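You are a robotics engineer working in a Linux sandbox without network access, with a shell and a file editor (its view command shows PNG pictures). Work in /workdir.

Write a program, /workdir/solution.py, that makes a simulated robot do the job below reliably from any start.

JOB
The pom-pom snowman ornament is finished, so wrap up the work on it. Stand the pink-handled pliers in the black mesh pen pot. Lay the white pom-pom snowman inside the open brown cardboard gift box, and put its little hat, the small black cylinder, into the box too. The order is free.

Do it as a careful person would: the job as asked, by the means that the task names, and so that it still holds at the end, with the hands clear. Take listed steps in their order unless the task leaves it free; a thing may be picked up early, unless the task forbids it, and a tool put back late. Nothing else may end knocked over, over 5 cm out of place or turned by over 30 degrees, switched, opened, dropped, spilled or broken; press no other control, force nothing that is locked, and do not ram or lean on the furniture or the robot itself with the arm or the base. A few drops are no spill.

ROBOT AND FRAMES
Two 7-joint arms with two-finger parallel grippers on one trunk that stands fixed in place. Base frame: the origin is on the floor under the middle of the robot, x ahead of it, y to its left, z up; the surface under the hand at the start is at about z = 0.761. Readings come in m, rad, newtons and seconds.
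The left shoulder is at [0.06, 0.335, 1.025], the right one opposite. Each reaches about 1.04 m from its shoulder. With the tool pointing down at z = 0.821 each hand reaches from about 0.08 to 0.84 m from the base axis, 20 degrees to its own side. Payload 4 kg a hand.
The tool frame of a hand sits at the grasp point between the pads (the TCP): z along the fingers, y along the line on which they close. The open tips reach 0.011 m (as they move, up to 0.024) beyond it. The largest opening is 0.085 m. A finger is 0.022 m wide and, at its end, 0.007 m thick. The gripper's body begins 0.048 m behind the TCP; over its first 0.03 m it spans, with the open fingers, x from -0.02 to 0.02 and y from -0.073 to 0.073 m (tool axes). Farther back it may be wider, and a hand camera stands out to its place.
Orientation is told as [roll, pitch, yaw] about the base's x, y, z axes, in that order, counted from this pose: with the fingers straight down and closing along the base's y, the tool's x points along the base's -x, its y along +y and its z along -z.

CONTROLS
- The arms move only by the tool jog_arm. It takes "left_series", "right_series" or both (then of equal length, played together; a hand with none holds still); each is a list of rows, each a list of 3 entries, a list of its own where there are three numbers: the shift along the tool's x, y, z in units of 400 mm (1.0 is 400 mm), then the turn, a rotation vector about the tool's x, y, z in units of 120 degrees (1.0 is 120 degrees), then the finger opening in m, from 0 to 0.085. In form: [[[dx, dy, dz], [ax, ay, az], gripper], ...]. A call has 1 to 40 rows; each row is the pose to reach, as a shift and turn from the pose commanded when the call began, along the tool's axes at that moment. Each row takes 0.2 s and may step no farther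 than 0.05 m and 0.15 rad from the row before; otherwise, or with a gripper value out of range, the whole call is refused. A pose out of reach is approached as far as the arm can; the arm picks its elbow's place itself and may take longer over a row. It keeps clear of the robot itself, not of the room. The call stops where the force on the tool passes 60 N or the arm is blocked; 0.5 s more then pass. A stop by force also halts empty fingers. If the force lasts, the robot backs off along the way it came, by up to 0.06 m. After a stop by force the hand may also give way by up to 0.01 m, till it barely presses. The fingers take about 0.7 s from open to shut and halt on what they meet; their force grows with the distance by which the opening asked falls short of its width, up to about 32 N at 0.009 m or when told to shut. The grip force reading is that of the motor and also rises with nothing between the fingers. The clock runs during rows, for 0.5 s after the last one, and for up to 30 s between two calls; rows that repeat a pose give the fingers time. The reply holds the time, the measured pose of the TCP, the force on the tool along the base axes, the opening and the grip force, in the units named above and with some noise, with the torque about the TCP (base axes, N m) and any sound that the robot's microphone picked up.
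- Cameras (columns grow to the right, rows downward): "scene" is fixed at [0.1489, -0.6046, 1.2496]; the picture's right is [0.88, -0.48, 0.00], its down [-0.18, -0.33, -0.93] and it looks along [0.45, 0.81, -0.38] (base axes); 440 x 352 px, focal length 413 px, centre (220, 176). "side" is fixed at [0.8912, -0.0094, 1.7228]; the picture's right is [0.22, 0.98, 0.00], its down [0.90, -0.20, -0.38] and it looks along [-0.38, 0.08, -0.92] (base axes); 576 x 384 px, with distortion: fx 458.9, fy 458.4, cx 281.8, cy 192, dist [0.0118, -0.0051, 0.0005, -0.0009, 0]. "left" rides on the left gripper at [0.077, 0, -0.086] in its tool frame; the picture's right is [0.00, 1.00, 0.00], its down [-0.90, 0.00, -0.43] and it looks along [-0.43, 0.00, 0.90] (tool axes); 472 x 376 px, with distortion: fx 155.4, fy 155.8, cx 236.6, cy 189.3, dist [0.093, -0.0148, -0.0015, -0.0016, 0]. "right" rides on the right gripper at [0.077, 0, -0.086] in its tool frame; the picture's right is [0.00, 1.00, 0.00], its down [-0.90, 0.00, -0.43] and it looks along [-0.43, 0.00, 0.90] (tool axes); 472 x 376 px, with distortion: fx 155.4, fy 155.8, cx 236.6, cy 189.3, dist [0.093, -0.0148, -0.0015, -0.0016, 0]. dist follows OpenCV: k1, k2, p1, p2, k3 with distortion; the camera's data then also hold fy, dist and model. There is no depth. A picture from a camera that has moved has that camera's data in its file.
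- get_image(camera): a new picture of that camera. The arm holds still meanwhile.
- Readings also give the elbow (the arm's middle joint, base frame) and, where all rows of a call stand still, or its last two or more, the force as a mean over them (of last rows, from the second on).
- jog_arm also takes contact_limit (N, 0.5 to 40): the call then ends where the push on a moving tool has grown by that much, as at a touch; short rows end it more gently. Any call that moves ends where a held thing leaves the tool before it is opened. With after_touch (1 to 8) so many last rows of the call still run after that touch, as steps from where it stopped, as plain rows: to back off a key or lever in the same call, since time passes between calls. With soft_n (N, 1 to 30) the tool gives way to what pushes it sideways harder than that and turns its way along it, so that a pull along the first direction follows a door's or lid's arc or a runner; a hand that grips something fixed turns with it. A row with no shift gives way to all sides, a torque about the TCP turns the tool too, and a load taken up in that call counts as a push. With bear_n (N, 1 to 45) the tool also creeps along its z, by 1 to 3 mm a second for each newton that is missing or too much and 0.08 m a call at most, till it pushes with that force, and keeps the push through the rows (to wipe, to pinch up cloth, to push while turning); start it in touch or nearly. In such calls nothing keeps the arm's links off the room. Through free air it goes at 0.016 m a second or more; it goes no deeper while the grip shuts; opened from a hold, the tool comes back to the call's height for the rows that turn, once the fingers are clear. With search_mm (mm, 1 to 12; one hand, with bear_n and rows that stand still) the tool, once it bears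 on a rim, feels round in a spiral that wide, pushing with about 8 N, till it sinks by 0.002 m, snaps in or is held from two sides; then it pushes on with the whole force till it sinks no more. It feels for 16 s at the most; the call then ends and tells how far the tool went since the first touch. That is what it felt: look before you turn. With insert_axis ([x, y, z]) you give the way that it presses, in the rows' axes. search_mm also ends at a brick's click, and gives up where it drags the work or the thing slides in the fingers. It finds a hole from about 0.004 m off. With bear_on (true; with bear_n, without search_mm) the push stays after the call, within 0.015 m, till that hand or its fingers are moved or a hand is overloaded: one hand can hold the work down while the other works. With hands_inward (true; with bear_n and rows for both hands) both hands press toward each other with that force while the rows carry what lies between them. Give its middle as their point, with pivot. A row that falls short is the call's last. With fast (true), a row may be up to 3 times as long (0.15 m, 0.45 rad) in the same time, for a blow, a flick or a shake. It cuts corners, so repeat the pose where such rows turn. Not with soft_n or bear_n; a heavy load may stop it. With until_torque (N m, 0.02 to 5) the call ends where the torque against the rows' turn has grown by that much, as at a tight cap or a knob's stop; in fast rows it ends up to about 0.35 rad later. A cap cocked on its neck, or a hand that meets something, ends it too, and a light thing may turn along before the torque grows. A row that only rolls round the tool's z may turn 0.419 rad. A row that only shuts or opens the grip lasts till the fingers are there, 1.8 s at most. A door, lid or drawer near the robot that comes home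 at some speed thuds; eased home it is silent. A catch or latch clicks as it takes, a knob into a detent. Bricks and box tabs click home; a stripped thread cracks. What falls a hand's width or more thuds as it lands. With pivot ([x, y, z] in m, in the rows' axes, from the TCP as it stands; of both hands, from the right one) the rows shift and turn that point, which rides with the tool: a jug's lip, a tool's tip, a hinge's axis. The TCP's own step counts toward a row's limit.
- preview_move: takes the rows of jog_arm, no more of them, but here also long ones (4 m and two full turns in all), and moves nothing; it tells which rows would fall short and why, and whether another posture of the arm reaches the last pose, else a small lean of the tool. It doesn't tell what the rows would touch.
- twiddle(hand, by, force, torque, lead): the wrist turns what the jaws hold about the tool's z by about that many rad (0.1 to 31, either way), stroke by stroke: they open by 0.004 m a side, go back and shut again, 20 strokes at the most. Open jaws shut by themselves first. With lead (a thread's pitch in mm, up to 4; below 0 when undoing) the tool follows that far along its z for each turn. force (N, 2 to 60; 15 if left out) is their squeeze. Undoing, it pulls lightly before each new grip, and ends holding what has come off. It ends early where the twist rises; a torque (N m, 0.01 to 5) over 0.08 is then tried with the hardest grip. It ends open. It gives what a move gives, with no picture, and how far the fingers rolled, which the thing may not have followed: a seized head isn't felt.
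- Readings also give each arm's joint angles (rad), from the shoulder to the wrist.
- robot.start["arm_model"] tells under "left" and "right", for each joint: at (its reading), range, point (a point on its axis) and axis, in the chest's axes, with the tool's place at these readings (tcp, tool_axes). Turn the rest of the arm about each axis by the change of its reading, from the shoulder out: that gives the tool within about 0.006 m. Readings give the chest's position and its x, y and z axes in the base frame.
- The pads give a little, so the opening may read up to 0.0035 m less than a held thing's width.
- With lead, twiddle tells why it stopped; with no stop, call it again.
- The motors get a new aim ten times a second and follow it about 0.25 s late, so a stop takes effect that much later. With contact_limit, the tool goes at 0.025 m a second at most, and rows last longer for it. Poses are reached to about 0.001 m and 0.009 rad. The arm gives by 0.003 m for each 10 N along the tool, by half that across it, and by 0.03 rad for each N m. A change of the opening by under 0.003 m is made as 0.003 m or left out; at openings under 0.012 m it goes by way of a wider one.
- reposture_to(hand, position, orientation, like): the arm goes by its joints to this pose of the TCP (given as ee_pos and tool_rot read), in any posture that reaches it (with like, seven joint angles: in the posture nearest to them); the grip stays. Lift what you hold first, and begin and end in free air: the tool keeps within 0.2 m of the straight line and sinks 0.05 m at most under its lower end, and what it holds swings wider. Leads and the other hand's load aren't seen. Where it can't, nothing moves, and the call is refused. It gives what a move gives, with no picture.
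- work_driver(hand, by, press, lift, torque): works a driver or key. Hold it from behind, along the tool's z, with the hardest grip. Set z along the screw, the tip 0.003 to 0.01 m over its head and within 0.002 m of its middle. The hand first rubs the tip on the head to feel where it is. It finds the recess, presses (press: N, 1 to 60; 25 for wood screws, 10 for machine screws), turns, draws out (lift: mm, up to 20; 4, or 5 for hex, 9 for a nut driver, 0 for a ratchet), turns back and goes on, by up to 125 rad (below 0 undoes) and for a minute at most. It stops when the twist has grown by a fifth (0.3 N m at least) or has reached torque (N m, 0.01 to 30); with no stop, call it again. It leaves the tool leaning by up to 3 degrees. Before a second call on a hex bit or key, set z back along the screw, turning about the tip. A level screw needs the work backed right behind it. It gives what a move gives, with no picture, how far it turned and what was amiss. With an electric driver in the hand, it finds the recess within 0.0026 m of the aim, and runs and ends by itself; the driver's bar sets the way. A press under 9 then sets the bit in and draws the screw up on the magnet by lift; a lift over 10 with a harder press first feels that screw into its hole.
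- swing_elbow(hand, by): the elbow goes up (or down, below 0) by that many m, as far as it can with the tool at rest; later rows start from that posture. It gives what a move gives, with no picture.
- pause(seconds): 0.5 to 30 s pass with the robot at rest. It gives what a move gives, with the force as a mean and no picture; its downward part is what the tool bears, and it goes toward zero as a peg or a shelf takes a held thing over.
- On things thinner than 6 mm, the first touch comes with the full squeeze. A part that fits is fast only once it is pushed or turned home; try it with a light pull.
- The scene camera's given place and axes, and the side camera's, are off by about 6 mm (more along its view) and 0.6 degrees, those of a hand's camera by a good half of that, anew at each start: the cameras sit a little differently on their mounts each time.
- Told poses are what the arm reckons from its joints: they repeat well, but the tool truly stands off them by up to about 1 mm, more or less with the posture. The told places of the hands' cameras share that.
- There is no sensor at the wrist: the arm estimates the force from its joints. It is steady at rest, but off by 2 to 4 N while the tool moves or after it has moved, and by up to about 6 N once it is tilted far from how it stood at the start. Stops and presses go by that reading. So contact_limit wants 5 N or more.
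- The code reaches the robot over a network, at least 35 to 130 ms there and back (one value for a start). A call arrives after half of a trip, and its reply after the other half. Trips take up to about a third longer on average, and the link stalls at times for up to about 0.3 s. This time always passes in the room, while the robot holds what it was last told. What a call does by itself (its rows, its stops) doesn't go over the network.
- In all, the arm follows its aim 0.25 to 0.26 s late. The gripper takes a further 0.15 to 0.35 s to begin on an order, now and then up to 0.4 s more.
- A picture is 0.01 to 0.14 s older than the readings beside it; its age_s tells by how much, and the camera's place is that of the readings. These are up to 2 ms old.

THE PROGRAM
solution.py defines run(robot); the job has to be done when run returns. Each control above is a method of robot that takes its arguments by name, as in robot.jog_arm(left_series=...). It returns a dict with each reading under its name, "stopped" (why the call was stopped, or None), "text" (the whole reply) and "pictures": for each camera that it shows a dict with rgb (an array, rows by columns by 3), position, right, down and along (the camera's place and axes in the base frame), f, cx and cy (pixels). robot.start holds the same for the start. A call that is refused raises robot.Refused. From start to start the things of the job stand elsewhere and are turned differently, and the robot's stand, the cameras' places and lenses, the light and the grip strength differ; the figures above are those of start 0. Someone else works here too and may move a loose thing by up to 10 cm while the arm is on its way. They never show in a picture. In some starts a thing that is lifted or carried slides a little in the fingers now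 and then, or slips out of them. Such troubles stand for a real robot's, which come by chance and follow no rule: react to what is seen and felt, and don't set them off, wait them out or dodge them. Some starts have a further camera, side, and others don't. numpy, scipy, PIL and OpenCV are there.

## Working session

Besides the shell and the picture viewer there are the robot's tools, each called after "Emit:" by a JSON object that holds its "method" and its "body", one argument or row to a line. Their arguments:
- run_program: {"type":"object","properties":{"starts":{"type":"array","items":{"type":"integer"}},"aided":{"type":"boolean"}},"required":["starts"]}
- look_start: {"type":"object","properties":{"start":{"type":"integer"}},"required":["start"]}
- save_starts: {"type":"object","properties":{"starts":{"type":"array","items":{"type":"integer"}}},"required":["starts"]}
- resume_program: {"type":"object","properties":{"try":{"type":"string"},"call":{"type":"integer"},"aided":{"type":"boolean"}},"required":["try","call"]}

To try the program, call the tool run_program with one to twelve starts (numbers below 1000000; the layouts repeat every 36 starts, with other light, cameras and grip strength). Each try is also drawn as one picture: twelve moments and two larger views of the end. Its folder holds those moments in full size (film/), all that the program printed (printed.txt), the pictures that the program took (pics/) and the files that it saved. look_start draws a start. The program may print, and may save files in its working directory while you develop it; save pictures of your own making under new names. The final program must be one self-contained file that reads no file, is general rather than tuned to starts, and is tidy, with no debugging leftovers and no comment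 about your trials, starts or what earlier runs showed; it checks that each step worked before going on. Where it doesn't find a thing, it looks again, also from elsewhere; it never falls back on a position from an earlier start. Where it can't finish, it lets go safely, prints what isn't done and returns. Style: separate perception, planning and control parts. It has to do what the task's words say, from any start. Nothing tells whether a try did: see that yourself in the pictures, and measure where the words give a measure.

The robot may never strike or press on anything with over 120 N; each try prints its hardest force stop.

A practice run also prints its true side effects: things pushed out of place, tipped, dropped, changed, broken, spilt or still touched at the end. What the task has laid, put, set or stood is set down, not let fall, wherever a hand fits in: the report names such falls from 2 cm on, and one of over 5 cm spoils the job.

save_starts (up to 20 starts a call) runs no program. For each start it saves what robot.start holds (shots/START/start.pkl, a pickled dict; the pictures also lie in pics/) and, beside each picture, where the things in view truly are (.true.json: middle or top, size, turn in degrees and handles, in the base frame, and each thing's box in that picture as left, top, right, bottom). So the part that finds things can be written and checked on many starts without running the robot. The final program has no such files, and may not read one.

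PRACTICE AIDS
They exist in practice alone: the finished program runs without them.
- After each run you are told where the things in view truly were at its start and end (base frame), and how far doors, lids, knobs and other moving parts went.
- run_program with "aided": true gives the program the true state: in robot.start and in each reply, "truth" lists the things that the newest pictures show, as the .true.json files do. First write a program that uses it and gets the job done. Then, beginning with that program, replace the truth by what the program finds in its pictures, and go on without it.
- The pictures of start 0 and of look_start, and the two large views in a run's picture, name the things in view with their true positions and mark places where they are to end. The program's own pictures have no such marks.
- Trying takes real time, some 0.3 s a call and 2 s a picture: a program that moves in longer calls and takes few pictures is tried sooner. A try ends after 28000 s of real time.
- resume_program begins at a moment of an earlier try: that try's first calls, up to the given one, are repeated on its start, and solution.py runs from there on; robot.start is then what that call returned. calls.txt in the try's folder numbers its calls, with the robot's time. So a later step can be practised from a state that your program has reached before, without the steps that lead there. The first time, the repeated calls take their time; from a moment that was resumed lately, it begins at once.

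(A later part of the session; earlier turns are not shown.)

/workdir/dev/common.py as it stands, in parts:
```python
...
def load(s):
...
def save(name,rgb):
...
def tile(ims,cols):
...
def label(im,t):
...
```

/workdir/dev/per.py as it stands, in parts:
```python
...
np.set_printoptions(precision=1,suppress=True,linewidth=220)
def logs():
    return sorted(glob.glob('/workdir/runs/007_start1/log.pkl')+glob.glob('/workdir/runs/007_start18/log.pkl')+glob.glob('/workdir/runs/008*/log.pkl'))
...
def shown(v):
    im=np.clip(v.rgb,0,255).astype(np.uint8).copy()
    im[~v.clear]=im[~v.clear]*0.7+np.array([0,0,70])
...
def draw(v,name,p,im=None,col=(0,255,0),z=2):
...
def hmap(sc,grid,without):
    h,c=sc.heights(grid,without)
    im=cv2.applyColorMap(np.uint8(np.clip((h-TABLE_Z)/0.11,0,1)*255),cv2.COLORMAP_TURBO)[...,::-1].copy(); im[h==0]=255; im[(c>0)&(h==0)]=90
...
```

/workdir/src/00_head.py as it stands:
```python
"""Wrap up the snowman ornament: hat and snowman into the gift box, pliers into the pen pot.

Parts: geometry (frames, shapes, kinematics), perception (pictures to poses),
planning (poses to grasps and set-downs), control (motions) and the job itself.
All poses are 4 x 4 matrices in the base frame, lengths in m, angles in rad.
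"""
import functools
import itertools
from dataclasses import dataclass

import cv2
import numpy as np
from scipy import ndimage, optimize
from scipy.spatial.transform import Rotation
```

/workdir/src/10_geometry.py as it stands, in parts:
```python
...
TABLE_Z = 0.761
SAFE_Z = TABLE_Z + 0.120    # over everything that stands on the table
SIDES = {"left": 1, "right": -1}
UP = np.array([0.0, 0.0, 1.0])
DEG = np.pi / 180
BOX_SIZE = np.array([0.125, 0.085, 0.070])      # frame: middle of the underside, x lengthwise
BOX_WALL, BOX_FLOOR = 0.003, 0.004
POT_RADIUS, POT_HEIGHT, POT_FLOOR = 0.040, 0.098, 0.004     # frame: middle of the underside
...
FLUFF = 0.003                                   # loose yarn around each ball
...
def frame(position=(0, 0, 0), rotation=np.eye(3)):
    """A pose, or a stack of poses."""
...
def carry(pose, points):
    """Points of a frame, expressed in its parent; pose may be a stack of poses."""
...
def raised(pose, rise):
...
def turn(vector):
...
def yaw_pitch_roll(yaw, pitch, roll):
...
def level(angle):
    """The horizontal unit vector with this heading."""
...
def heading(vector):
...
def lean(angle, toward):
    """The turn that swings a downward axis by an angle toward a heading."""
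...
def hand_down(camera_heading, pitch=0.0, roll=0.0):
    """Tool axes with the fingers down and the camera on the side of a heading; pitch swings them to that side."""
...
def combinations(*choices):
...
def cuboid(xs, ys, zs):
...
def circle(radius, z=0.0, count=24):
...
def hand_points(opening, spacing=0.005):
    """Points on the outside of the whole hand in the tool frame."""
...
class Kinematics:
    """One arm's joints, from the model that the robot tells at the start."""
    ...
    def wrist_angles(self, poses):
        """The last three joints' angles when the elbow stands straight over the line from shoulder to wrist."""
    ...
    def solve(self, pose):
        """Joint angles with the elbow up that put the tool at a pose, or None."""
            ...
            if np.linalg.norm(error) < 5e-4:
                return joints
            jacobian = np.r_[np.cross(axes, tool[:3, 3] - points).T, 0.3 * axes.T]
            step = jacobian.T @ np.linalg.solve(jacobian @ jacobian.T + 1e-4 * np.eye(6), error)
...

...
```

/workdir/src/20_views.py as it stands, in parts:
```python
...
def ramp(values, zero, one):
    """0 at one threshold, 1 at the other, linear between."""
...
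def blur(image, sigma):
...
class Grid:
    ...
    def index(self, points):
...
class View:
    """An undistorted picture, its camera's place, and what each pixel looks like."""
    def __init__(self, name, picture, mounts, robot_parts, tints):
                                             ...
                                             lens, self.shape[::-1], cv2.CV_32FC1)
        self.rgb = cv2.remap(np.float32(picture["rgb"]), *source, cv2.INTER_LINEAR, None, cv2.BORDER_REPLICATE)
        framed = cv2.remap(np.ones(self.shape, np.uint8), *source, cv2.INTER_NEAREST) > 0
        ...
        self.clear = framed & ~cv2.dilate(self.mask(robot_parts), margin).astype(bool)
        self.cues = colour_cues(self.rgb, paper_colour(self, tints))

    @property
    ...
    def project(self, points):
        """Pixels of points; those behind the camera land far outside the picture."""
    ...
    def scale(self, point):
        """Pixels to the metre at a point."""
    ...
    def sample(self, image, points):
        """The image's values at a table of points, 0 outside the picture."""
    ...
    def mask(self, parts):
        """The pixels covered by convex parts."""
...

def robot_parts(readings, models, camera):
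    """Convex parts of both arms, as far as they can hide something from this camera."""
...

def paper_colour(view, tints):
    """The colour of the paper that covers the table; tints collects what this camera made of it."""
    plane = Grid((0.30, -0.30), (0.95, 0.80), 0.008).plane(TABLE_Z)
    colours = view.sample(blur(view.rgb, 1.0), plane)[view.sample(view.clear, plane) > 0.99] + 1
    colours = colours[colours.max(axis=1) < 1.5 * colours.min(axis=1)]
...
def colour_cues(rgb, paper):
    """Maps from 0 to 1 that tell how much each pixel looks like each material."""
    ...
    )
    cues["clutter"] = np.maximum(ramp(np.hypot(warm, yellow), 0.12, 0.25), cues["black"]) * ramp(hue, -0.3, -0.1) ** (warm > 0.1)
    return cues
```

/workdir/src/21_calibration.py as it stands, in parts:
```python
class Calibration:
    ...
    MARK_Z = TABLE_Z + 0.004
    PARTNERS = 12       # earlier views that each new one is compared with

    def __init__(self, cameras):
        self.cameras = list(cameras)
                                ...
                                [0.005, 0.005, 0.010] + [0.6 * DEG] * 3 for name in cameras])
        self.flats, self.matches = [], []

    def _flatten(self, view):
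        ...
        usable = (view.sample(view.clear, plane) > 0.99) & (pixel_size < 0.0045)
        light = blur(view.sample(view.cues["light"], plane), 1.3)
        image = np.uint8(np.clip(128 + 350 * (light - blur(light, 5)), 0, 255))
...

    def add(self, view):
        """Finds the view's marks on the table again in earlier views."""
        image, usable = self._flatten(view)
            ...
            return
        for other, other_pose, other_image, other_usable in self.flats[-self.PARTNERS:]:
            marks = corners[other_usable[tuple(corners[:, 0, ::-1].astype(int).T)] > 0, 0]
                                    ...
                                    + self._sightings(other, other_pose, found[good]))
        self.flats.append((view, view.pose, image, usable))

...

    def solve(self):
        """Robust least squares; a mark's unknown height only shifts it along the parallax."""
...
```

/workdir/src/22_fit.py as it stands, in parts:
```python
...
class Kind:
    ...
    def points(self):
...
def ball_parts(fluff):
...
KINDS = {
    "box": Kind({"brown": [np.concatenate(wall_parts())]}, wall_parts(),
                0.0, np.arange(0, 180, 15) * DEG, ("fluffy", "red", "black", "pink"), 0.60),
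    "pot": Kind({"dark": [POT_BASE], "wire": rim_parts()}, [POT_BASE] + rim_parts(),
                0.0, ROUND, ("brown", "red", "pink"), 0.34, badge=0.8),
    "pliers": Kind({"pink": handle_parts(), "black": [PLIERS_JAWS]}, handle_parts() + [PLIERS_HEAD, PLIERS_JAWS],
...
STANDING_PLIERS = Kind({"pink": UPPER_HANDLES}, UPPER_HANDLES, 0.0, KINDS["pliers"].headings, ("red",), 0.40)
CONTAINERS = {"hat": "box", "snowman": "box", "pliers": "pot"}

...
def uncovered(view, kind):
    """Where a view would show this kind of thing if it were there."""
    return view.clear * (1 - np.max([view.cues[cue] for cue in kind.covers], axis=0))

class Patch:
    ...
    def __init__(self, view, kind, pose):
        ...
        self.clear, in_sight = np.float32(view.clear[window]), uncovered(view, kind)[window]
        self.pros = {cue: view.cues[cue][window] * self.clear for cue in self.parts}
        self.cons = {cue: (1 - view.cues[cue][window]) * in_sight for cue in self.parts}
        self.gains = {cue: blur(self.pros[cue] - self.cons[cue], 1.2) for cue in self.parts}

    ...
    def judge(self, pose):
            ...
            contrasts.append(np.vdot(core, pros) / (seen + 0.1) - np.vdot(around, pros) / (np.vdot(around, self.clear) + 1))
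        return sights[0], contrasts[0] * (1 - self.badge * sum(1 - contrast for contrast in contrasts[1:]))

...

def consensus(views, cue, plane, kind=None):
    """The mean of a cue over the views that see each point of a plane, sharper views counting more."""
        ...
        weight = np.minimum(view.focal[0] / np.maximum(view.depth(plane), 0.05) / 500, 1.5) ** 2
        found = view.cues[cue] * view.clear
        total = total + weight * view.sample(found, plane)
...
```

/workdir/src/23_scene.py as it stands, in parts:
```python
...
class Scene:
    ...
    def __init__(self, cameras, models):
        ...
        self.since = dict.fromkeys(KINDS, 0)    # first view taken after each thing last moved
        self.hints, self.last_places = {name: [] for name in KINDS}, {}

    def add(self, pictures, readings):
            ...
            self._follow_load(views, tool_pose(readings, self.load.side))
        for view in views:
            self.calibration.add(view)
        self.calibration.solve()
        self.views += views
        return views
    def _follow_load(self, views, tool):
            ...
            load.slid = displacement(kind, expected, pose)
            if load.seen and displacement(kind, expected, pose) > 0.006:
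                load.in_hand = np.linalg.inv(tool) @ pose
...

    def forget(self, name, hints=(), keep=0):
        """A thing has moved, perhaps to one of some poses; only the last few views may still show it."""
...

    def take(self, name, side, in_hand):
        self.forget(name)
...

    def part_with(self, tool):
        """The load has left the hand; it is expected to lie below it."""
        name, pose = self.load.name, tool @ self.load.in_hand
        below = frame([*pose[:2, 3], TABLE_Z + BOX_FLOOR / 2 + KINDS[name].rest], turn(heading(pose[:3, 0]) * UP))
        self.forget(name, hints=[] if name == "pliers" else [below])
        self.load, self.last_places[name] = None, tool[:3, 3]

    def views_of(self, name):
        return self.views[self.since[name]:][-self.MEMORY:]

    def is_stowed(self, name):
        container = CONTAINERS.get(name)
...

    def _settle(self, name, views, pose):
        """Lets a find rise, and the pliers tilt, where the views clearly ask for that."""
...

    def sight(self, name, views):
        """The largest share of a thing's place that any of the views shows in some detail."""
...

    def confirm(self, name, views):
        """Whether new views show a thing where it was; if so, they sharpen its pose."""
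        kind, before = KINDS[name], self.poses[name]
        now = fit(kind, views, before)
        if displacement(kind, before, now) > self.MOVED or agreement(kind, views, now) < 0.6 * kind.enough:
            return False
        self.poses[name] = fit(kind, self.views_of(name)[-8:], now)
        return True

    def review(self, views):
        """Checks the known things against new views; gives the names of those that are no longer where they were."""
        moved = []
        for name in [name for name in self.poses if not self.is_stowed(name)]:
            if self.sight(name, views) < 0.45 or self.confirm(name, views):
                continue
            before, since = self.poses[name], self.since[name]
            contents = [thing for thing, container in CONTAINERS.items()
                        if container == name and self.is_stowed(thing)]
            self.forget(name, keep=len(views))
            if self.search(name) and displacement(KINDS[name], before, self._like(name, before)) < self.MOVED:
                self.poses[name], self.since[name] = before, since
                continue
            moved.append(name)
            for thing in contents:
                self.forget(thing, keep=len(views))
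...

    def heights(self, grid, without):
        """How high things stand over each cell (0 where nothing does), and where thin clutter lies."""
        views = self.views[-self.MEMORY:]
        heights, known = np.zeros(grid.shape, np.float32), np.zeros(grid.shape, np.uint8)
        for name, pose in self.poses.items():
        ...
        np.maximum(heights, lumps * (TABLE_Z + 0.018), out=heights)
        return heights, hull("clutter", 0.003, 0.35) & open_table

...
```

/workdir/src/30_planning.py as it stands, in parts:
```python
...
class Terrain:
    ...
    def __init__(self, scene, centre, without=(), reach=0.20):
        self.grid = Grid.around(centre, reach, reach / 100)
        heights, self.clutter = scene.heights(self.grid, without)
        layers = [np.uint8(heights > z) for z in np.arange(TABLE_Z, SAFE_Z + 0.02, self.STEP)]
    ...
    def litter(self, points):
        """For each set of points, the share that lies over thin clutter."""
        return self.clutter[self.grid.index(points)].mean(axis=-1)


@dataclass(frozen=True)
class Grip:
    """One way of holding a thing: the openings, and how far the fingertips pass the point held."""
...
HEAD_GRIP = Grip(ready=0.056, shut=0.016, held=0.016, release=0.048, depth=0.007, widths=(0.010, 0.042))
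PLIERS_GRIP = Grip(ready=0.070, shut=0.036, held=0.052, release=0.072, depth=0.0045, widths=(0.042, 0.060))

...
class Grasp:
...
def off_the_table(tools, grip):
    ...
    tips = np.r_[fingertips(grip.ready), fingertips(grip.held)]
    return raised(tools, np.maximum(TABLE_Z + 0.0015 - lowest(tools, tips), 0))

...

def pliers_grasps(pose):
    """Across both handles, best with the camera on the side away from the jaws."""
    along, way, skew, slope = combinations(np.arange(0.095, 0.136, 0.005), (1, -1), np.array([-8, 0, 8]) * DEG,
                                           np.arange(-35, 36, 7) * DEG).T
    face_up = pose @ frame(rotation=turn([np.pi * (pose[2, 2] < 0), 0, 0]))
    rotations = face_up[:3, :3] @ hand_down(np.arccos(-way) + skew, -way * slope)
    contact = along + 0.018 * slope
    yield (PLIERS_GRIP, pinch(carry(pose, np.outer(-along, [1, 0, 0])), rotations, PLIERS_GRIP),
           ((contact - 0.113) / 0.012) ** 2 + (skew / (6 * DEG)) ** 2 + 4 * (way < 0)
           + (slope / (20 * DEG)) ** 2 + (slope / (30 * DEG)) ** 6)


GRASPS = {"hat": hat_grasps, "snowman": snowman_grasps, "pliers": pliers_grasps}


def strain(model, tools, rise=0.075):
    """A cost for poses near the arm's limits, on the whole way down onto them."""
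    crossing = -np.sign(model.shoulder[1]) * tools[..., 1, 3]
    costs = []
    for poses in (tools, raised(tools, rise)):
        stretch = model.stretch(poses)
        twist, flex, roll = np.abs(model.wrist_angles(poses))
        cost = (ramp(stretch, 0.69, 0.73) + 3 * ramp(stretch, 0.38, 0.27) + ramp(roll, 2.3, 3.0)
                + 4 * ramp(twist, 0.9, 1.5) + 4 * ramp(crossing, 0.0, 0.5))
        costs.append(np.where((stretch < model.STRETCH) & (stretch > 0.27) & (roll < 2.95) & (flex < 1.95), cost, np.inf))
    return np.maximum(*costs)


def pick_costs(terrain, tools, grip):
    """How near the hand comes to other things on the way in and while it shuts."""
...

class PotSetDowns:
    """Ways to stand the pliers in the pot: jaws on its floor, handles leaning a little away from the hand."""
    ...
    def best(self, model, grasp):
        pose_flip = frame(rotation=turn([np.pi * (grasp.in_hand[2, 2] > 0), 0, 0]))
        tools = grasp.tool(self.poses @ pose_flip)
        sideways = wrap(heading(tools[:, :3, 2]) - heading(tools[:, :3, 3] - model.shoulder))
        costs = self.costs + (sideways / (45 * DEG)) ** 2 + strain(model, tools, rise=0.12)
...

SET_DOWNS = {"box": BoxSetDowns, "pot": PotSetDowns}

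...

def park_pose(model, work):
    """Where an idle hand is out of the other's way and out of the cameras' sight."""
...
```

```bash
cd /workdir; python dev/brief.py 010 | cut -c1-210; tail -3 runs/010_start33/calls.log | cut -c1-160; cat runs/010_start33/printed.txt | tail -5; tail -2 runs/010_start5/calls.log | cut -c1-160; ls runs/010_start33
```

```text
== 010_start5 hat 0.52-0.88 s4 | 
    look 6 UNCONFIRMED pot sight 1.00 agree -0.05 shift 3
    look 6 search pot 1 views NOT FOUND true [951,65,810]
    search hat 3 views ([1045,254,837],'tilt',0,'agree 0.62','') true [735,-81,776]
    look 23 UNCONFIRMED pot sight 0.94 agree 0.15 shift 5
    look 23 search pot 1 views NOT FOUND true [951,65,810]
    look 23 search pot 1 views NOT FOUND true [951,65,810]
    look 24 UNCONFIRMED hat sight 1.00 agree 0.68 shift 8
    search hat 3 views ([1073,292,772],'tilt',0,'agree 0.80','') true [735,-81,776]
    119 pick r 13  [555,-35,961] [-14,-2,17] F [0,-1,-2] w 0.0699 0.0  right hand out of reach,approached as far as the arm can: row 1 (row 1: the arm would meet the other arm; short by 0.009 m 
    look 27 UNCONFIRMED pot sight 0.90 agree 0.14 shift 5
    look 27 search pot 1 views NOT FOUND true [951,65,810]
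    look 27 search pot 1 views NOT FOUND true [951,65,810]
    166 pick r 40  [551,-45,972] [-15,-1,21] F [-1,-1,-3] w 0.0699 0.0  right hand out of reach,approached as far as the arm can: row 40 (row 40: the arm would meet the other arm; short by 0.008
    197 pick r 13  [552,-45,971] [-15,-1,21] F [-2,-1,-2] w 0.0699 0.1  right hand out of reach,approached as far as the arm can: row 1 (row 1: the arm would meet the other arm; short by 0.023 m
== 010_start13 hat 0.68-0.89 s2 sno 0.24-0.43 s8 pli 0.50-0.52 s3 | 
    look 6 UNCONFIRMED hat sight 1.00 agree 0.00 shift 36
    look 6 search hat 1 views NOT FOUND true [403,453,772]
    look 7 UNCONFIRMED snowman sight 0.79 agree 0.04 shift 9
    look 7 search snowman 3 views NOT FOUND true [535,372,784]
    search hat 3 views ([613,438,821],'tilt',0,'agree 0.88','stowed') true [618,447,776]
    look 19 UNCONFIRMED pot sight 0.61 agree 0.14 shift 5
    look 19 search pot 1 views NOT FOUND true [668,770,810]
    look 28 ['left'] load snowman seen True merit 0.25 slid 8 d[-6,0,-3] [0,-3,0]
    search snowman 3 views ([622,450,789],'tilt',0,'agree 0.50','stowed') true [620,469,794]
    look 30 UNCONFIRMED pot sight 1.00 agree 0.14 shift 6
    search pot 1 views ([559,469,810],'tilt',0,'agree 0.35','') true [668,770,810]
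    look 35 UNCONFIRMED pot sight 0.54 agree 0.14 shift 1
== 010_start14 hat 0.64-0.89 s3 sno 0.38-0.68 s6 pli 0.49-0.52 s3 | 
    look 8 UNCONFIRMED snowman sight 0.60 agree 0.57 shift 22
    look 9 UNCONFIRMED snowman sight 0.89 agree 0.41 shift 9
    search hat 3 views ([703,440,838],'tilt',0,'agree 0.64','') true [751,-83,777]
    look 17 UNCONFIRMED hat sight 1.00 agree 0.88 shift 26
    search hat 1 views ([703,472,772],'tilt',0,'agree 0.82','') true [751,-83,777]
    look 19 UNCONFIRMED pot sight 0.99 agree 0.14 shift 3
    look 19 search pot 1 views NOT FOUND true [814,214,810]
    look 19 search hat 5 views NOT FOUND true [751,-83,777]
    look 20 search hat 8 views NOT FOUND true [751,-83,777]
    look 21 search hat 11 views NOT FOUND true [751,-83,777]
    look 22 search hat 14 views NOT FOUND true [751,-83,777]
    search hat 16 views ([748,-30,772],'tilt',0,'agree 0.52','stowed') true [751,-83,777]
    search snowman 3 views ([723,-64,827],'tilt',0,'agree 0.36','') true [719,-75,791]
    search snowman 7 views ([721,-64,827],'tilt',0,'agree 0.45','') true [719,-74,791]
    ... 20
== 010_start18 hat 0.77-0.86 s3 sno 0.37-0.63 s7 pli -1.00--1.00 s0 | 
    59 place r 7  [660,-109,921] [4,9,-101] F [0,0,0] w 0.0125 0.1 stopped in row 5 (right hand): the held thing left the tool; the commanded pose is now the measured one heard: thud
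    look 11 UNCONFIRMED snowman sight 0.83 agree 0.39 shift 11
    look 12 UNCONFIRMED pot sight 0.96 agree 0.15 shift 4
    look 12 search pot 1 views NOT FOUND true [998,-49,810]
    look 13 UNCONFIRMED snowman sight 0.59 agree 0.36 shift 34
    look 13 search snowman 1 views NOT FOUND true [642,-186,784]
    search hat 3 views ([754,-143,801],'tilt',0,'agree 0.87','stowed') true [757,-136,777]
    look 31 ['right'] load snowman seen True merit 0.37 slid 7 d[-7,0,-2] [0,-1,0]
    look 33 UNCONFIRMED pot sight 0.85 agree 0.17 shift 0
    look 33 search pot 1 views NOT FOUND true [998,-49,810]
    look 33 search pot 1 views NOT FOUND true [998,-49,810]
    look 39 search pliers 3 views NOT FOUND true [775,248,766]
    235 locate l 9  [581,184,1001] [0,0,164] F [0,1,0] w 0.0365 0.1 stopped in row 9 (left hand): the held thing left the tool; the commanded pose is now the measured one heard: thud
    look 40 search pliers 6 views NOT FOUND true [476,181,15]
    ... 60
== 010_start33 hat 0.54-0.89 s6 | 
    look 11 UNCONFIRMED pot sight 0.91 agree -0.02 shift 2
    look 11 search pot 1 views NOT FOUND true [993,-129,810]
    look 15 UNCONFIRMED snowman sight 0.69 agree 0.40 shift 9
    search snowman 3 views ([879,141,787],'tilt',0,'agree 0.39','') true [606,-221,784]
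    look 15 search hat 3 views NOT FOUND true [737,-149,776]
    look 16 search hat 6 views NOT FOUND true [737,-149,776]
    look 17 search hat 9 views NOT FOUND true [737,-149,776]
    look 18 search hat 12 views NOT FOUND true [737,-149,776]
    look 19 search hat 15 views NOT FOUND true [737,-149,776]
    look 20 UNCONFIRMED snowman sight 0.77 agree 0.38 shift 10
    look 20 search hat 16 views NOT FOUND true [737,-149,776]
    look 21 search hat 16 views NOT FOUND true [737,-149,776]
    look 22 search hat 16 views NOT FOUND true [737,-149,776]
== 010_start34 hat 0.33-0.81 s6 sno 0.46-0.54 s10 | 
    look 13 UNCONFIRMED pot sight 0.50 agree 0.13 shift 4
    look 13 search pot 1 views NOT FOUND true [776,143,810]
    look 19 UNCONFIRMED snowman sight 0.81 agree 0.40 shift 9
    look 20 ['right'] load snowman seen True merit 0.46 slid 8 d[-2,0,7] [0,-2,0]
    look 25 ['right'] load snowman seen True merit 0.46 slid 10 d[-7,0,-7] [0,2,0]
    129 pick/rise l 7  [828,238,850] [0,14,-168] F [-1,1,0] w 0.0364 0.1 stopped in row 4 (left hand): the held thing left the tool; the commanded pose is now the measured one 
111 locate r 17  [542, -147, 1049] [11, 10, -53] q [-0.2, 0.5, -0.7, 1.3, 0.1, 1.3, 1.8] F [0, 0, 0] w 0.0319 0.1  
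   look 23 ['right', 'scene', 'side'] 
      search hat 16 views ([737, -146, 774], 'tilt', 0, 'agree 0.97', 'stowed') true [737, -149, 776]
166 pick r 40  [551, -45, 972] [-15, -1, 21] q [1.1, 0.8, 1.0, 1.1, -0.4, 1.4, -3.1] F [-1, -1, -3] w 0.0699 0.0  right hand out of reach, approached as far as 
197 pick r 13  [552, -45, 971] [-15, -1, 21] q [1.1, 0.8, 1.0, 1.1, -0.4, 1.4, -3.1] F [-2, -1, -2] w 0.0699 0.1  right hand out of reach, approached as far as 
calls.log
calls.txt
film
film.png
pics
printed.txt
solution.py
```

```bash
cd /workdir && for s in 18 14 34 13; do echo "-- $s"; sed 's/, /,/g; s/q \[[^]]*\] //' runs/010_start$s/calls.log | awk '/plan pliers/{f=1} f' | grep -v 'look\|search\|UNCONF' | grep -A3 ' G ' | grep -v '^--' | head -9 | cut -c1-120; done; grep 'search pot\|plan' runs/010_start5/calls.log | sed 's/, /,/g' | cut -c1-110 | uniq | head -12
```

```text
-- 18
220 pick l 3 G [800,282,785] [0,14,-140] F [1,0,0] w 0.0704 0.0  
221 pick l 1  [800,282,786] [0,14,-140] F [0,-1,1] w 0.0541 28.4  
231 locate/use r 24  [382,-481,1340] [0,35,156] F [1,0,0] w 0.0582 0.0  
233 locate/rise l 7  [800,282,905] [0,14,-140] F [-1,1,-2] w 0.0541 28.4  
-- 14
267 pick l 3 G [688,63,788] [-8,2,-6] F [0,1,1] w 0.0703 0.0  
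269 pick l 1  [687,63,788] [-8,2,-5] F [0,1,1] w 0.0539 35.2  
270 pick/rise l 7  [688,63,825] [-8,2,-6] F [2,2,-1] w 0.0364 0.1 stopped in row 3 (left hand): the held thing left the 
272 recover/rise l 5  [688,63,908] [-8,2,-6] F [2,1,0] w 0.0364 0.0  
284 pick l 3 G [685,68,786] [-6,3,-8] F [2,2,1] w 0.0703 0.1  
286 pick l 1  [685,68,787] [-6,3,-8] F [1,2,0] w 0.0539 34.4  
288 pick/rise l 7  [685,68,911] [-6,3,-8] F [0,2,-1] w 0.0539 35.0  
296 place l 27  [696,222,1016] [-33,79,135] F [2,-1,-1] w 0.0539 34.9  
305 place l 2 G [809,214,965] [0,84,170] F [2,1,0] w 0.0539 35.1  
-- 34
126 pick l 3 G [828,238,785] [0,14,-168] F [-1,1,0] w 0.0703 0.1  
127 pick l 1  [828,239,786] [0,14,-168] F [-1,2,1] w 0.0532 43.9  
129 pick/rise l 7  [828,238,850] [0,14,-168] F [-1,1,0] w 0.0364 0.1 stopped in row 4 (left hand): the held thing left t
130 recover/rise l 3  [828,238,906] [0,14,-168] F [-1,0,0] w 0.0364 0.1  
-- 13
173 pick l 3 G [428,539,784] [0,7,127] F [1,0,-2] w 0.0705 0.1  
175 pick l 1  [428,539,784] [0,7,127] F [1,1,-2] w 0.054 43.4  
177 pick/rise l 7  [429,539,906] [0,7,127] F [0,0,-3] w 0.054 43.5  
184 place l 19  [564,687,1020] [-148,89,72] F [1,-1,-3] w 0.054 43.4  
192 place l 2 G [662,769,953] [-180,89,40] F [0,-2,-2] w 0.054 43.2  
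196 place l 4 G [661,768,885] [160,89,21] F [0,-1,-2] w 0.054 43.8  
198 place/let_go l 1  [661,768,884] [160,89,20] F [0,-1,-1] w 0.072 0.1  
200 place l 7  [584,703,883] [155,89,15] F [1,-2,-2] w 0.072 0.1  
202 place/rise l 3  [585,703,932] [157,89,17] F [0,-2,-1] w 0.072 0.1  
      search pot 12 views ([951,62,810],'tilt',0,'agree 0.48','') true [951,65,810]
      plan hat ('right',0.048,[0.1,4.1,3.0],'tilt',8) 1.4s
      plan hat ('right',0.048,[0.1,4.1,3.0],'tilt',8) 1.3s
      search pot 1 views NOT FOUND true [951,65,810]
      plan hat None 0.7s
      plan snowman None 0.8s
      search pot 16 views ([952,61,810],'tilt',0,'agree 0.45','') true [951,65,810]
      plan pliers ('right',0.07,[1.2,0.5,1.0],'tilt',7) 0.8s
      search pot 1 views NOT FOUND true [951,65,810]
      search pot 4 views ([952,63,810],'tilt',0,'agree 0.39','') true [951,65,810]
      plan pliers ('right',0.07,[1.3,0.5,1.0],'tilt',7) 0.7s
      search pot 1 views NOT FOUND true [951,65,810]
```

```bash
cd /workdir && cat >> dev/per.py <<'EOF'
class Run:
    def __init__(s,name,calibrate=6):
        L=pickle.load(open(f'/workdir/runs/{name}/log.pkl','rb')); s.name=name; s.log=L['log']; s.start=L['start']
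        s.models={k:Kinematics(s.start,k) for k in SIDES}; s.sc=Scene(s.log[0]['pics'],s.models)
        for e in s.log[:calibrate]: s.sc.add(e['pics'],e['readings'])
    def views(s,i):
        e=s.log[i]; vs=[View(n,p,s.sc.calibration.mounts,robot_parts(e['readings'],s.models,n),s.sc.tints[n]) for n,p in e['pics'].items()]
        return vs
    def pose(s,i,name):
        return next(e['poses'][name] for e in s.log[i::-1] if name in e['poses'])
def gray(a): return np.uint8(np.dstack([np.clip(a,0,1)]*3)*255)
def around(v,point,im,half=0.075,size=160):
    c=v.project(np.array(point)); r=half*v.scale(np.array(point)); k=size/2/r
    return cv2.warpAffine(im,np.array([[k,0,size/2-k*c[0]],[0,k,size/2-k*c[1]]]),(size,size),flags=cv2.INTER_CUBIC)
EOF
cat > dev/t4.py <<'EOF'
exec(open('/workdir/dev/per.py').read())
ims=[]; R={s:Run('010_start%d'%s) for s in (13,14,18,34)}
for s,i in ((13,19),(13,30),(13,35),(14,19),(18,12),(18,33),(34,13)):
    v=R[s].views(i)[0]; p=R[s].pose(i,'pot'); m=carry(p,KINDS['pot'].middle)
    ims.append(np.r_[label(around(v,m,shown(v),0.09),'%d/%d'%(s,i)),around(v,m,draw(v,'pot',p,im=np.uint8(np.dstack([v.cues['wire'],v.cues['dark'],v.cues['dark']*0])*255),col=(0,0,255),z=1),0.09)])
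row=[]
for s in R:
    idx=[i for i,e in enumerate(R[s].log) if e['tag'].endswith('place') and e['load'] is None][:2]
    for i in idx:
        v=R[s].views(i)[0]; m=R[s].pose(i,'box')[:3,3]+0.04*UP
        row.append(np.r_[label(around(v,m,shown(v),0.1),'%d/%d'%(s,i)),around(v,m,np.uint8(np.dstack([v.cues['brown'],v.cues['fluffy'],v.cues['black']])*255),0.1)])
save('a.png',tile(ims+[ims[0]*0]+row,8))
EOF
python dev/t4.py
```

```text
(no output)
```

View /workdir/view/a.png

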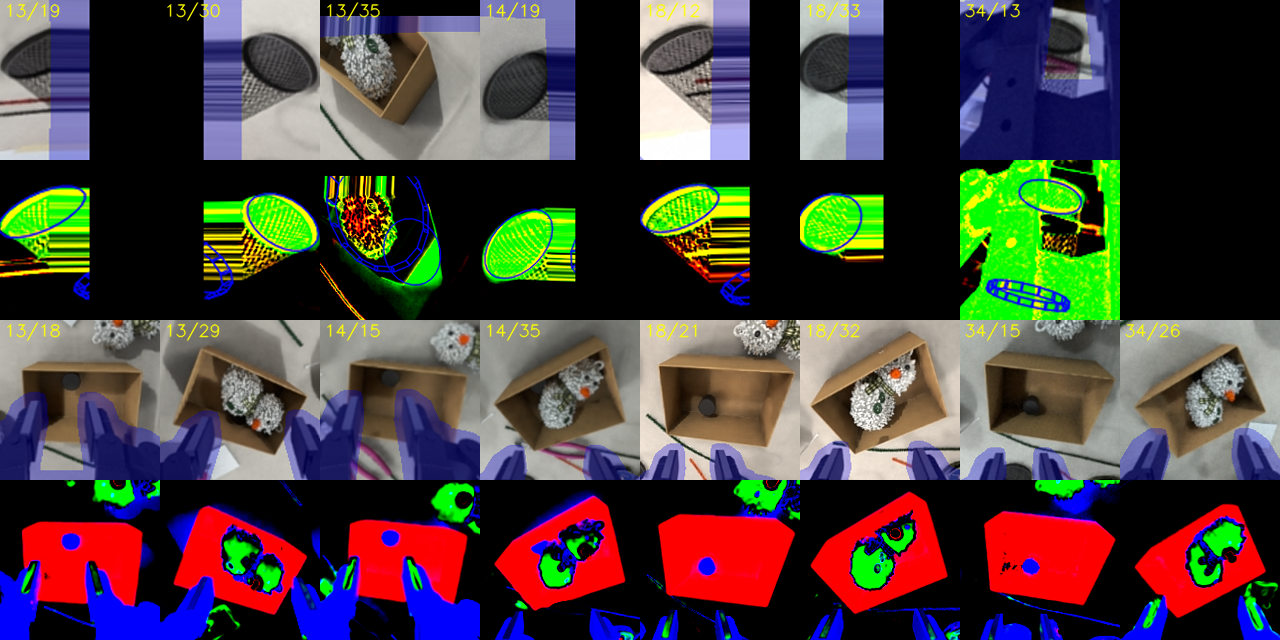

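```bash
cd /workdir && python - <<'EOF'
def edit(p,*pairs):
    s=open(p).read()
    for a,b in pairs:
        if isinstance(a,tuple):
            i=s.index(a[0]); j=s.index(a[1],i) if a[1] else len(s); s=s[:i]+b+s[j:]
        else:
            assert a in s,(p,a); s=s.replace(a,b)
    open(p,'w').write(s)
open('dev/edit.py','w').write('''def edit(p,*pairs):
    p='/workdir/'+p; s=open(p).read()
    for a,b in pairs:
        if isinstance(a,tuple):
            i=s.index(a[0]); j=s.index(a[1],i) if a[1] else len(s); s=s[:i]+b+s[j:]
        else:
            assert a in s,(p,a); s=s.replace(a,b)
    open(p,'w').write(s)
''')
edit('src/00_head.py',("import functools\n","import copy\nimport functools\n"),("from dataclasses import dataclass","from dataclasses import dataclass, replace"),("import Rotation\n","import Rotation\n\ncv2.setNumThreads(1)\n"),("from scipy import ndimage, optimize","from scipy import optimize"))
edit('src/10_geometry.py',("                return joints\n","                return joints if abs(joints[2]) < 0.5 else None\n"))
edit('src/20_views.py',
("        self.rgb = cv2.remap(","        rgb = cv2.remap("),
("        self.cues = colour_cues(self.rgb, paper_colour(self, tints))\n","""        cues = colour_cues(rgb, paper_colour(self, rgb, tints))
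        self.light = np.float16(cues.pop("light"))
        self._cues = {name: np.uint8(np.rint(255 * cue)) for name, cue in cues.items()}

    def cue(self, *names):
        \"\"\"From 0 to 1: how much each pixel looks like any of some materials.\"\"\"
        return functools.reduce(np.maximum, (self._cues[name] for name in names), np.uint8(0)) / np.float32(255)

    def through(self, opening):
        \"\"\"The same view, cut down to what shows through an opening.\"\"\"
        view = copy.copy(self)
        view.clear = self.clear & (self.mask([opening]) > 0)
        return view
"""),
("def paper_colour(view, tints):","def paper_colour(view, rgb, tints):"),("blur(view.rgb, 1.0)","blur(rgb, 1.0)"),
(('    cues["clutter"] =','    return cues'),'''    coloured = ramp(np.hypot(warm, yellow), 0.12, 0.25)
    cues["clutter"] = np.maximum(coloured, cues["black"]) * np.where(warm > 0.1, ramp(hue, -0.3, -0.1), 1)
    cues["pale"] = 1 - np.maximum(cues["brown"], cues["black"])
    cues["bare"] = (1 - coloured) * ramp(light, -0.8, -0.5)
'''),
("def robot_parts(",'''def distinct(views, apart):
    """The first of the views from each viewpoint."""
    chosen = []
    for view in views:
        if all(np.linalg.norm(view.told_pose[:3, 3] - other.told_pose[:3, 3]) > apart for other in chosen):
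            chosen.append(view)
    return chosen


def best_views(views, place, count, apart):
    """The views that show a place best, from viewpoints that lie apart."""
    around = place + circle(0.04, count=8)[None]
    merits = {view: view.sample(view.clear, around).mean() * min(view.scale(place), 1000) for view in views}
    return distinct(sorted((view for view in reversed(views) if merits[view] > 0), key=merits.get, reverse=True),
                    apart)[:count]


def robot_parts('''))
edit('src/21_calibration.py',('view.cues["light"]','view.light'),("self.flats[-self.PARTNERS:]:","self.flats:"),("        self.flats.append((view, view.pose, image, usable))","        self.flats = self.flats[1 - self.PARTNERS:] + [(view, view.pose, image, usable)]"),
("    PARTNERS = 12       # earlier views that each new one is compared with\n","    PARTNERS = 12       # earlier views that each new one is compared with\n    VIEWS = 24          # that are enough\n"),
("        self.flats, self.matches = [], []\n","        self.flats, self.matches, self.count = [], [], 0\n"),
('''    def add(self, view):
''','''    def learn(self, views):
        if self.count < self.VIEWS:
            self.count += len(views)
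            for view in views:
                self._match(view)
            self._solve()

    def _match(self, view):
'''),("    def solve(self):","    def _solve(self):"))
edit('src/22_fit.py',
("    return view.clear * (1 - np.max([view.cues[cue] for cue in kind.covers], axis=0))","    return view.clear * (1 - view.cue(*kind.covers))"),
("        self.pros = {cue: view.cues[cue][window] * self.clear for cue in self.parts}\n        self.cons = {cue: (1 - view.cues[cue][window]) * in_sight for cue in self.parts}\n",
 "        found = {cue: view.cue(cue)[window] for cue in self.parts}\n        self.pros = {cue: found[cue] * self.clear for cue in self.parts}\n        self.cons = {cue: (1 - found[cue]) * in_sight for cue in self.parts}\n"),
("view.cues[cue] * view.clear","view.cue(cue) * view.clear"),
(("        return sights[0], contrasts[0]","\n\nSLIDE"),'''        if len(sights) == 1:
            return sights[0], contrasts[0]
        return (sights[0] * (1 - self.badge * (1 - sights[1])),
                contrasts[0] * (1 - self.badge * sights[1] * (1 - contrasts[1])))
'''),
("CONTAINERS = {",'''IN_BOX = {
    "hat": replace(KINDS["hat"], covers=()),
    "snowman": replace(KINDS["snowman"], layers={"pale": ball_parts(FLUFF)}, covers=(), enough=0.45),
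}
BOX_OPENING = cuboid(*np.outer(BOX_SIZE[:2] / 2 - BOX_WALL, (-1, 1)), BOX_SIZE[2:])
CONTAINERS = {'''),
("def consensus(",'''def witnesses(kind, views, pose):
    """From how many viewpoints a thing is seen in this pose."""
    verdicts = {view: Patch(view, kind, pose).judge(pose) for view in views}
    return len(distinct([view for view, (sight, contrast) in verdicts.items()
                         if sight > 0.4 and contrast > 0.6 * kind.enough], 0.10))


def consensus('''))
edit('src/23_scene.py',
("        for view in views:\n            self.calibration.add(view)\n        self.calibration.solve()\n","        self.calibration.learn(views)\n"),
("displacement(kind, expected, pose) > 0.006","displacement(kind, expected, pose) > self.MOVED"),
(("    def part_with(","    def is_stowed"),'''    def part_with(self, tool):
        """The load has left the hand."""
        self.forget(self.load.name)
        self.last_places[self.load.name], self.load = tool[:3, 3], None

    def _best_views(self, name, pose):
        return best_views(self.views[self.since[name]:], carry(pose, KINDS[name].middle), 8, 0.04)

'''),
(("    def forget(","    def take("),'''    def forget(self, name, keep=0):
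        """A thing has moved; only the last few views may still show it."""
        if name in self.poses:
            self.last_places[name] = carry(self.poses.pop(name), KINDS[name].middle)
        self.since[name] = len(self.views) - keep

'''),
("        self.hints, self.last_places = {name: [] for name in KINDS}, {}\n","        self.last_places = {}\n"),
(("    def _settle(","    def sight("),'''    def _settle(self, name, pose):
        """Sharpens a find; it may rise, and the pliers may tilt, where the views clearly ask for that."""
        kind, views = KINDS[name], self._best_views(name, pose)
        pose = fit(kind, views, pose)
        if name not in CONTAINERS or len(distinct(views, 0.10)) < 3:
            return pose
        loose = fit(kind, views, pose, LOOSE if name == "pliers" else RISE)
        change = np.abs(carry(loose, kind.points)[:, 2] - carry(pose, kind.points)[:, 2]).max()
        return loose if change > (0.004 if name == "pliers" else 0.008) else pose

    def _find_in_box(self, name, views):
        kind, box = IN_BOX[name], self.poses["box"]
        views = [view.through(carry(box, BOX_OPENING)) for view in best_views(views, box[:3, 3], 6, 0.04)]
        if not views:
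            return None
        poses = [fit(kind, views, guess) for guess in guesses(kind, views, box[2, 3] + BOX_FLOOR, 2)]
        pose = max(poses, key=lambda pose: evidence(kind, views, pose))
        return pose if agreement(kind, views, pose) > kind.enough and is_inside(name, pose, box) else None

    def _find_in_pot(self, name, views):
        kind, pot = STANDING_PLIERS, self.poses["pot"]
        views, poses = best_views(views, pot[:3, 3] + POT_HEIGHT * UP, 6, 0.04), standing_poses(pot)
        if not views:
            return None
        patches = [Patch(view, kind, pose) for view in views for pose in poses[::24]]
        pose = max(poses, key=lambda pose: sum(patch.score(pose) for patch in patches))
        pose = fit(kind, views, pose, LOOSE, stiffness=0.1)
        return pose if agreement(kind, views, pose) > kind.enough and is_inside(name, pose, pot) else None

    def _find_outside(self, name, views):
        """Looks on the table, then on top of other things; a find in an unlikely place needs three witnesses."""
        kind, last_place = KINDS[name], self.last_places.get(name)
        anchor = self.poses["box"][:3, 3] if last_place is None and "box" in self.poses else last_place
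        for rises, count in ((0.0,), 5), ((0.012, 0.030, 0.050, 0.070), 2):
            on_table = rises == (0.0,)
            if not on_table and (name not in CONTAINERS or len(distinct(views, 0.10)) < 3):
                break
            finds = []
            for guess in (guess for rise in rises for guess in guesses(kind, views, TABLE_Z + rise, count)):
                near = best_views(views, carry(guess, kind.middle), 10, 0.04)
                if not near or agreement(kind, near, guess) < 0.3 * kind.enough:
                    continue
                pose = fit(kind, near, guess, SLIDE if on_table else RISE if name == "hat" else LOOSE)
                distance = 0 if anchor is None else np.linalg.norm((carry(pose, kind.middle) - anchor)[:2])
                likely = on_table and (name == "box" or last_place is not None and distance < 0.18)
                merit = agreement(kind, near, pose) - 0.6 * max(distance - 0.35, 0)
                if (merit > kind.enough and (likely or witnesses(kind, near, pose) >= 3)
                        and not self._is_other_thing(name, pose, near)):
                    finds.append((merit, pose))
            if finds:
                return self._settle(name, max(finds, key=lambda find: find[0])[1])
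        return None

    def search(self, name):
        """Looks for a thing in the views taken since it last moved; tells whether it was found."""
        views, container = self.views[self.since[name]:], CONTAINERS.get(name)
        if not views:
            return False
        pose = None
        if container in self.poses:
            pose = self._find_in_box(name, views) if container == "box" else self._find_in_pot(name, views)
        if pose is None:
            pose = self._find_outside(name, views[-self.MEMORY:])
        if pose is not None:
            self.poses[name] = pose
        return pose is not None

    def examine(self, name):
        """Goes over a find again once it has been seen from close by; tells whether it stands."""
        self.poses[name] = pose = self._settle(name, self.poses[name])
        if self._is_other_thing(name, pose, self._best_views(name, pose)):
            del self.poses[name]
        return name in self.poses

'''),
(("    def confirm(","    def heights("),'''    def confirm(self, name, views):
        """Whether new views show a thing where it was; if so, they sharpen its pose."""
        kind, before = KINDS[name], self.poses[name]
        merit, now = agreement(kind, views, before), fit(kind, views, before)
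        if merit < 0.4 * kind.enough or (displacement(kind, before, now) > self.MOVED
                                         and agreement(kind, views, now) > merit + 0.15):
            return False
        self.poses[name] = fit(kind, self._best_views(name, before), before)
        return True

    def review(self, views):
        """Checks the known things against new views; gives the names of those that are no longer in place."""
        moved = []
        for name in [name for name in self.poses if not self.is_stowed(name)]:
            if self.sight(name, views) < 0.45 or self.confirm(name, views):
                continue
            contents = [thing for thing in CONTAINERS if CONTAINERS[thing] == name and self.is_stowed(thing)]
            for thing in [name] + contents:
                self.forget(thing, keep=len(views))
            self.search(name)
            moved.append(name)
        return moved

'''),
('''    def heights(self, grid, without):
        """How high things stand over each cell (0 where nothing does), and where thin clutter lies."""
        views = self.views[-self.MEMORY:]
''','''    def heights(self, grid, without):
        """How high things stand over each cell (0 where nothing does), where thin clutter lies, and bare paper."""
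        views = best_views(self.views, np.r_[grid.xy.mean(axis=(0, 1)), TABLE_Z], 12, 0.12)
'''),
('''hull("clutter", 0.003, 0.35) & open_table''','''hull("clutter", 0.003, 0.35) & open_table, hull("bare", 0.0, 0.6)'''))

edit('src/30_planning.py',
("        heights, self.clutter = scene","        heights, self.clutter, self.bare = scene"),
("@dataclass(frozen=True)\nclass Grip:",'''    def is_bare(self, points):
        """For each set of points, whether all lie over the bare table."""
        return self.bare[self.grid.index(points)].all(axis=-1)


@dataclass(frozen=True)
class Grip:'''),("mean(axis=-1)\n\n\n    def is_bare","mean(axis=-1)\n\n    def is_bare"),
("PLIERS_GRIP = Grip(ready=0.070, shut=0.036, held=0.052, release=0.072, depth=0.0045, widths=(0.042, 0.060))",
 """HANDLES_GRIP = Grip(ready=0.070, shut=0.036, held=0.053, release=0.072, depth=0.0045, widths=(0.042, 0.060))
TIGHT_HANDLES_GRIP = replace(HANDLES_GRIP, ready=0.063)
JOINT_GRIP = Grip(ready=0.040, shut=0.006, held=0.020, release=0.040, depth=0.0045, widths=(0.013, 0.030))"""),
("TABLE_Z + 0.0015 - lowest","TABLE_Z + 0.001 - lowest"),
(("def pliers_grasps(","GRASPS = "),'''def pliers_grasps(pose):
    """Across both handles, best with the camera on the side away from the jaws; or across the joint."""
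    face_up = pose @ frame(rotation=turn([np.pi * (pose[2, 2] < 0), 0, 0]))
    for grip, best, offsets, cost in ((HANDLES_GRIP, 0.113, np.arange(-0.018, 0.023, 0.005), 0),
                                      (TIGHT_HANDLES_GRIP, 0.113, np.arange(-0.018, 0.023, 0.005), 2),
                                      (JOINT_GRIP, 0.036, (-0.005, 0.0), 0)):
        offset, way, skew, slope = combinations(offsets, (1, -1), np.array([-8, 0, 8]) * DEG,
                                                np.arange(-35, 36, 7) * DEG).T
        rotations = face_up[:3, :3] @ hand_down(np.arccos(-way) + skew, -way * slope)
        yield (grip, pinch(carry(pose, np.outer(best + offset, [-1, 0, 0])), rotations, grip),
               cost + ((offset + 0.018 * slope) / 0.012) ** 2 + (skew / (6 * DEG)) ** 2 + 4 * (way < 0)
               + (slope / (20 * DEG)) ** 2 + (slope / (30 * DEG)) ** 6)


'''),
(("def strain(","def pick_costs"),'''def strain(model, tools, rise=0.075):
    """A cost for poses near the arm's limits; the hand has to come straight down onto them over some height."""
    stretch = np.maximum(model.stretch(tools), model.stretch(raised(tools, rise)))
    twist, flex, roll = np.abs([model.wrist_angles(raised(tools, height)) for height in (0.0, 0.16)]).max(axis=0)
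    crossing = -np.sign(model.shoulder[1]) * tools[..., 1, 3]
    cost = (ramp(stretch, 0.69, 0.73) + 3 * ramp(stretch, 0.38, 0.27) + ramp(roll, 2.3, 3.0)
            + 4 * ramp(twist, 0.9, 1.5) + 4 * ramp(crossing, 0.0, 0.5))
    return np.where((stretch < model.STRETCH) & (stretch > 0.27) & (roll < 2.88) & (flex < 1.95), cost, np.inf)


'''),
('''        pose_flip = frame(rotation=turn([np.pi * (grasp.in_hand[2, 2] > 0), 0, 0]))
        tools = grasp.tool(self.poses @ pose_flip)
''','''        if grasp.grip == JOINT_GRIP:
            return np.inf, None
        tools = grasp.tool(face_to_hand(self.poses, grasp))
'''),
("class PotSetDowns:",'''def face_to_hand(poses, grasp):
    """Poses of the pliers, turned over if they were lying on their other face when they were taken."""
    return poses @ frame(rotation=turn([np.pi * (grasp.in_hand[2, 2] > 0), 0, 0]))


class PotSetDowns:'''),
("SET_DOWNS = {",'''class TableSetDowns:
    """Ways to lay a thing down on a free part of the table, from where it is easy to take on to its container."""

    def __init__(self, scene, name):
        kind, container = KINDS[name], scene.poses[CONTAINERS[name]][:3, 3]
        self.name, here = name, carry(scene.poses[name], kind.middle)
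        self.terrain = Terrain(scene, here, without=(name,), reach=0.36)
        steps = np.arange(-0.24, 0.25, 0.03)
        x, y, yaw = combinations(steps, steps, np.arange(0, 360, 30) * DEG).T
        places = np.c_[here[0] + x, here[1] + y, np.full(len(x), TABLE_Z + kind.rest + 0.002)]
        poses = frame(places, yaw_pitch_roll(yaw, 0, 0)) @ frame(-kind.middle * [1, 1, 0])
        model = min(scene.models.values(), key=lambda model: np.linalg.norm(model.shoulder - container))
        grip, tools, costs = next(GRASPS[name](frame()))
        onward = poses @ tools[np.argmin(costs)]
        below = carry(poses, kind.points[::8])
        costs = (np.hypot(x, y) / 0.1 + 3 * strain(model, onward) + self.terrain.crowding(below)
                 + self.terrain.crowding(carry(onward, 1.15 * hand_points(grip.ready, 0.012))))
        usable = np.isfinite(costs) & self.terrain.is_bare(below) & (self.terrain.litter(below) == 0)
        self.poses, self.costs = poses[usable], costs[usable]

    def best(self, model, grasp):
        tools = off_the_table(grasp.tool(face_to_hand(self.poses, grasp)), grasp.grip)
        hand = hand_points(grasp.grip.ready, 0.012)
        return cheapest_reachable(model, tools,
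                                  self.costs + strain(model, tools) + self.terrain.crowding(carry(tools, hand)))


SET_DOWNS = {'''),
("def park_pose(",'''def lookout(model, tool, outline):
    """A pose on the way to a set-down from which the hand's camera sees the container past the load."""
    ahead = heading(tool[:3, 2])
    excess = np.arccos(np.clip(-tool[2, 2], -1, 1)) - 40 * DEG
    if excess > 10 * DEG:
        tipped = over(model, frame(tool[:3, 3] - 0.12 * level(ahead), lean(-excess, ahead) @ tool[:3, :3]),
                      outline, SAFE_Z + 0.01)
        if model.solve(tipped) is not None:
            return tipped
    return over(model, tool, outline, SAFE_Z + 0.02)


def park_pose('''))
edit('dev/per.py',("im=np.clip(v.rgb,0,255).astype(np.uint8).copy()","im=v.rgb.copy()"),("def logs():","""_vi=View.__init__
def _vinit(s,name,p,*a):
    _vi(s,name,p,*a); K=np.array([[s.focal[0],0,s.centre[0]],[0,s.focal[1],s.centre[1]],[0,0,1]]); s.rgb=cv2.undistort(p['rgb'],K,np.array(p.get('dist',np.zeros(5)),float))
View.__init__=_vinit
def logs():"""),("h,c=sc.heights(grid,without)","h,c,b=sc.heights(grid,without)"))
EOF
cat src/50_job.py | sed -n '/# ---- picking up/,/# ---- the whole/p' | head -5
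```

```text
    # ---- picking up ----

    def choose_grasp(self, name, sides):
        container = CONTAINERS[name]
        self.locate(container, name)
```

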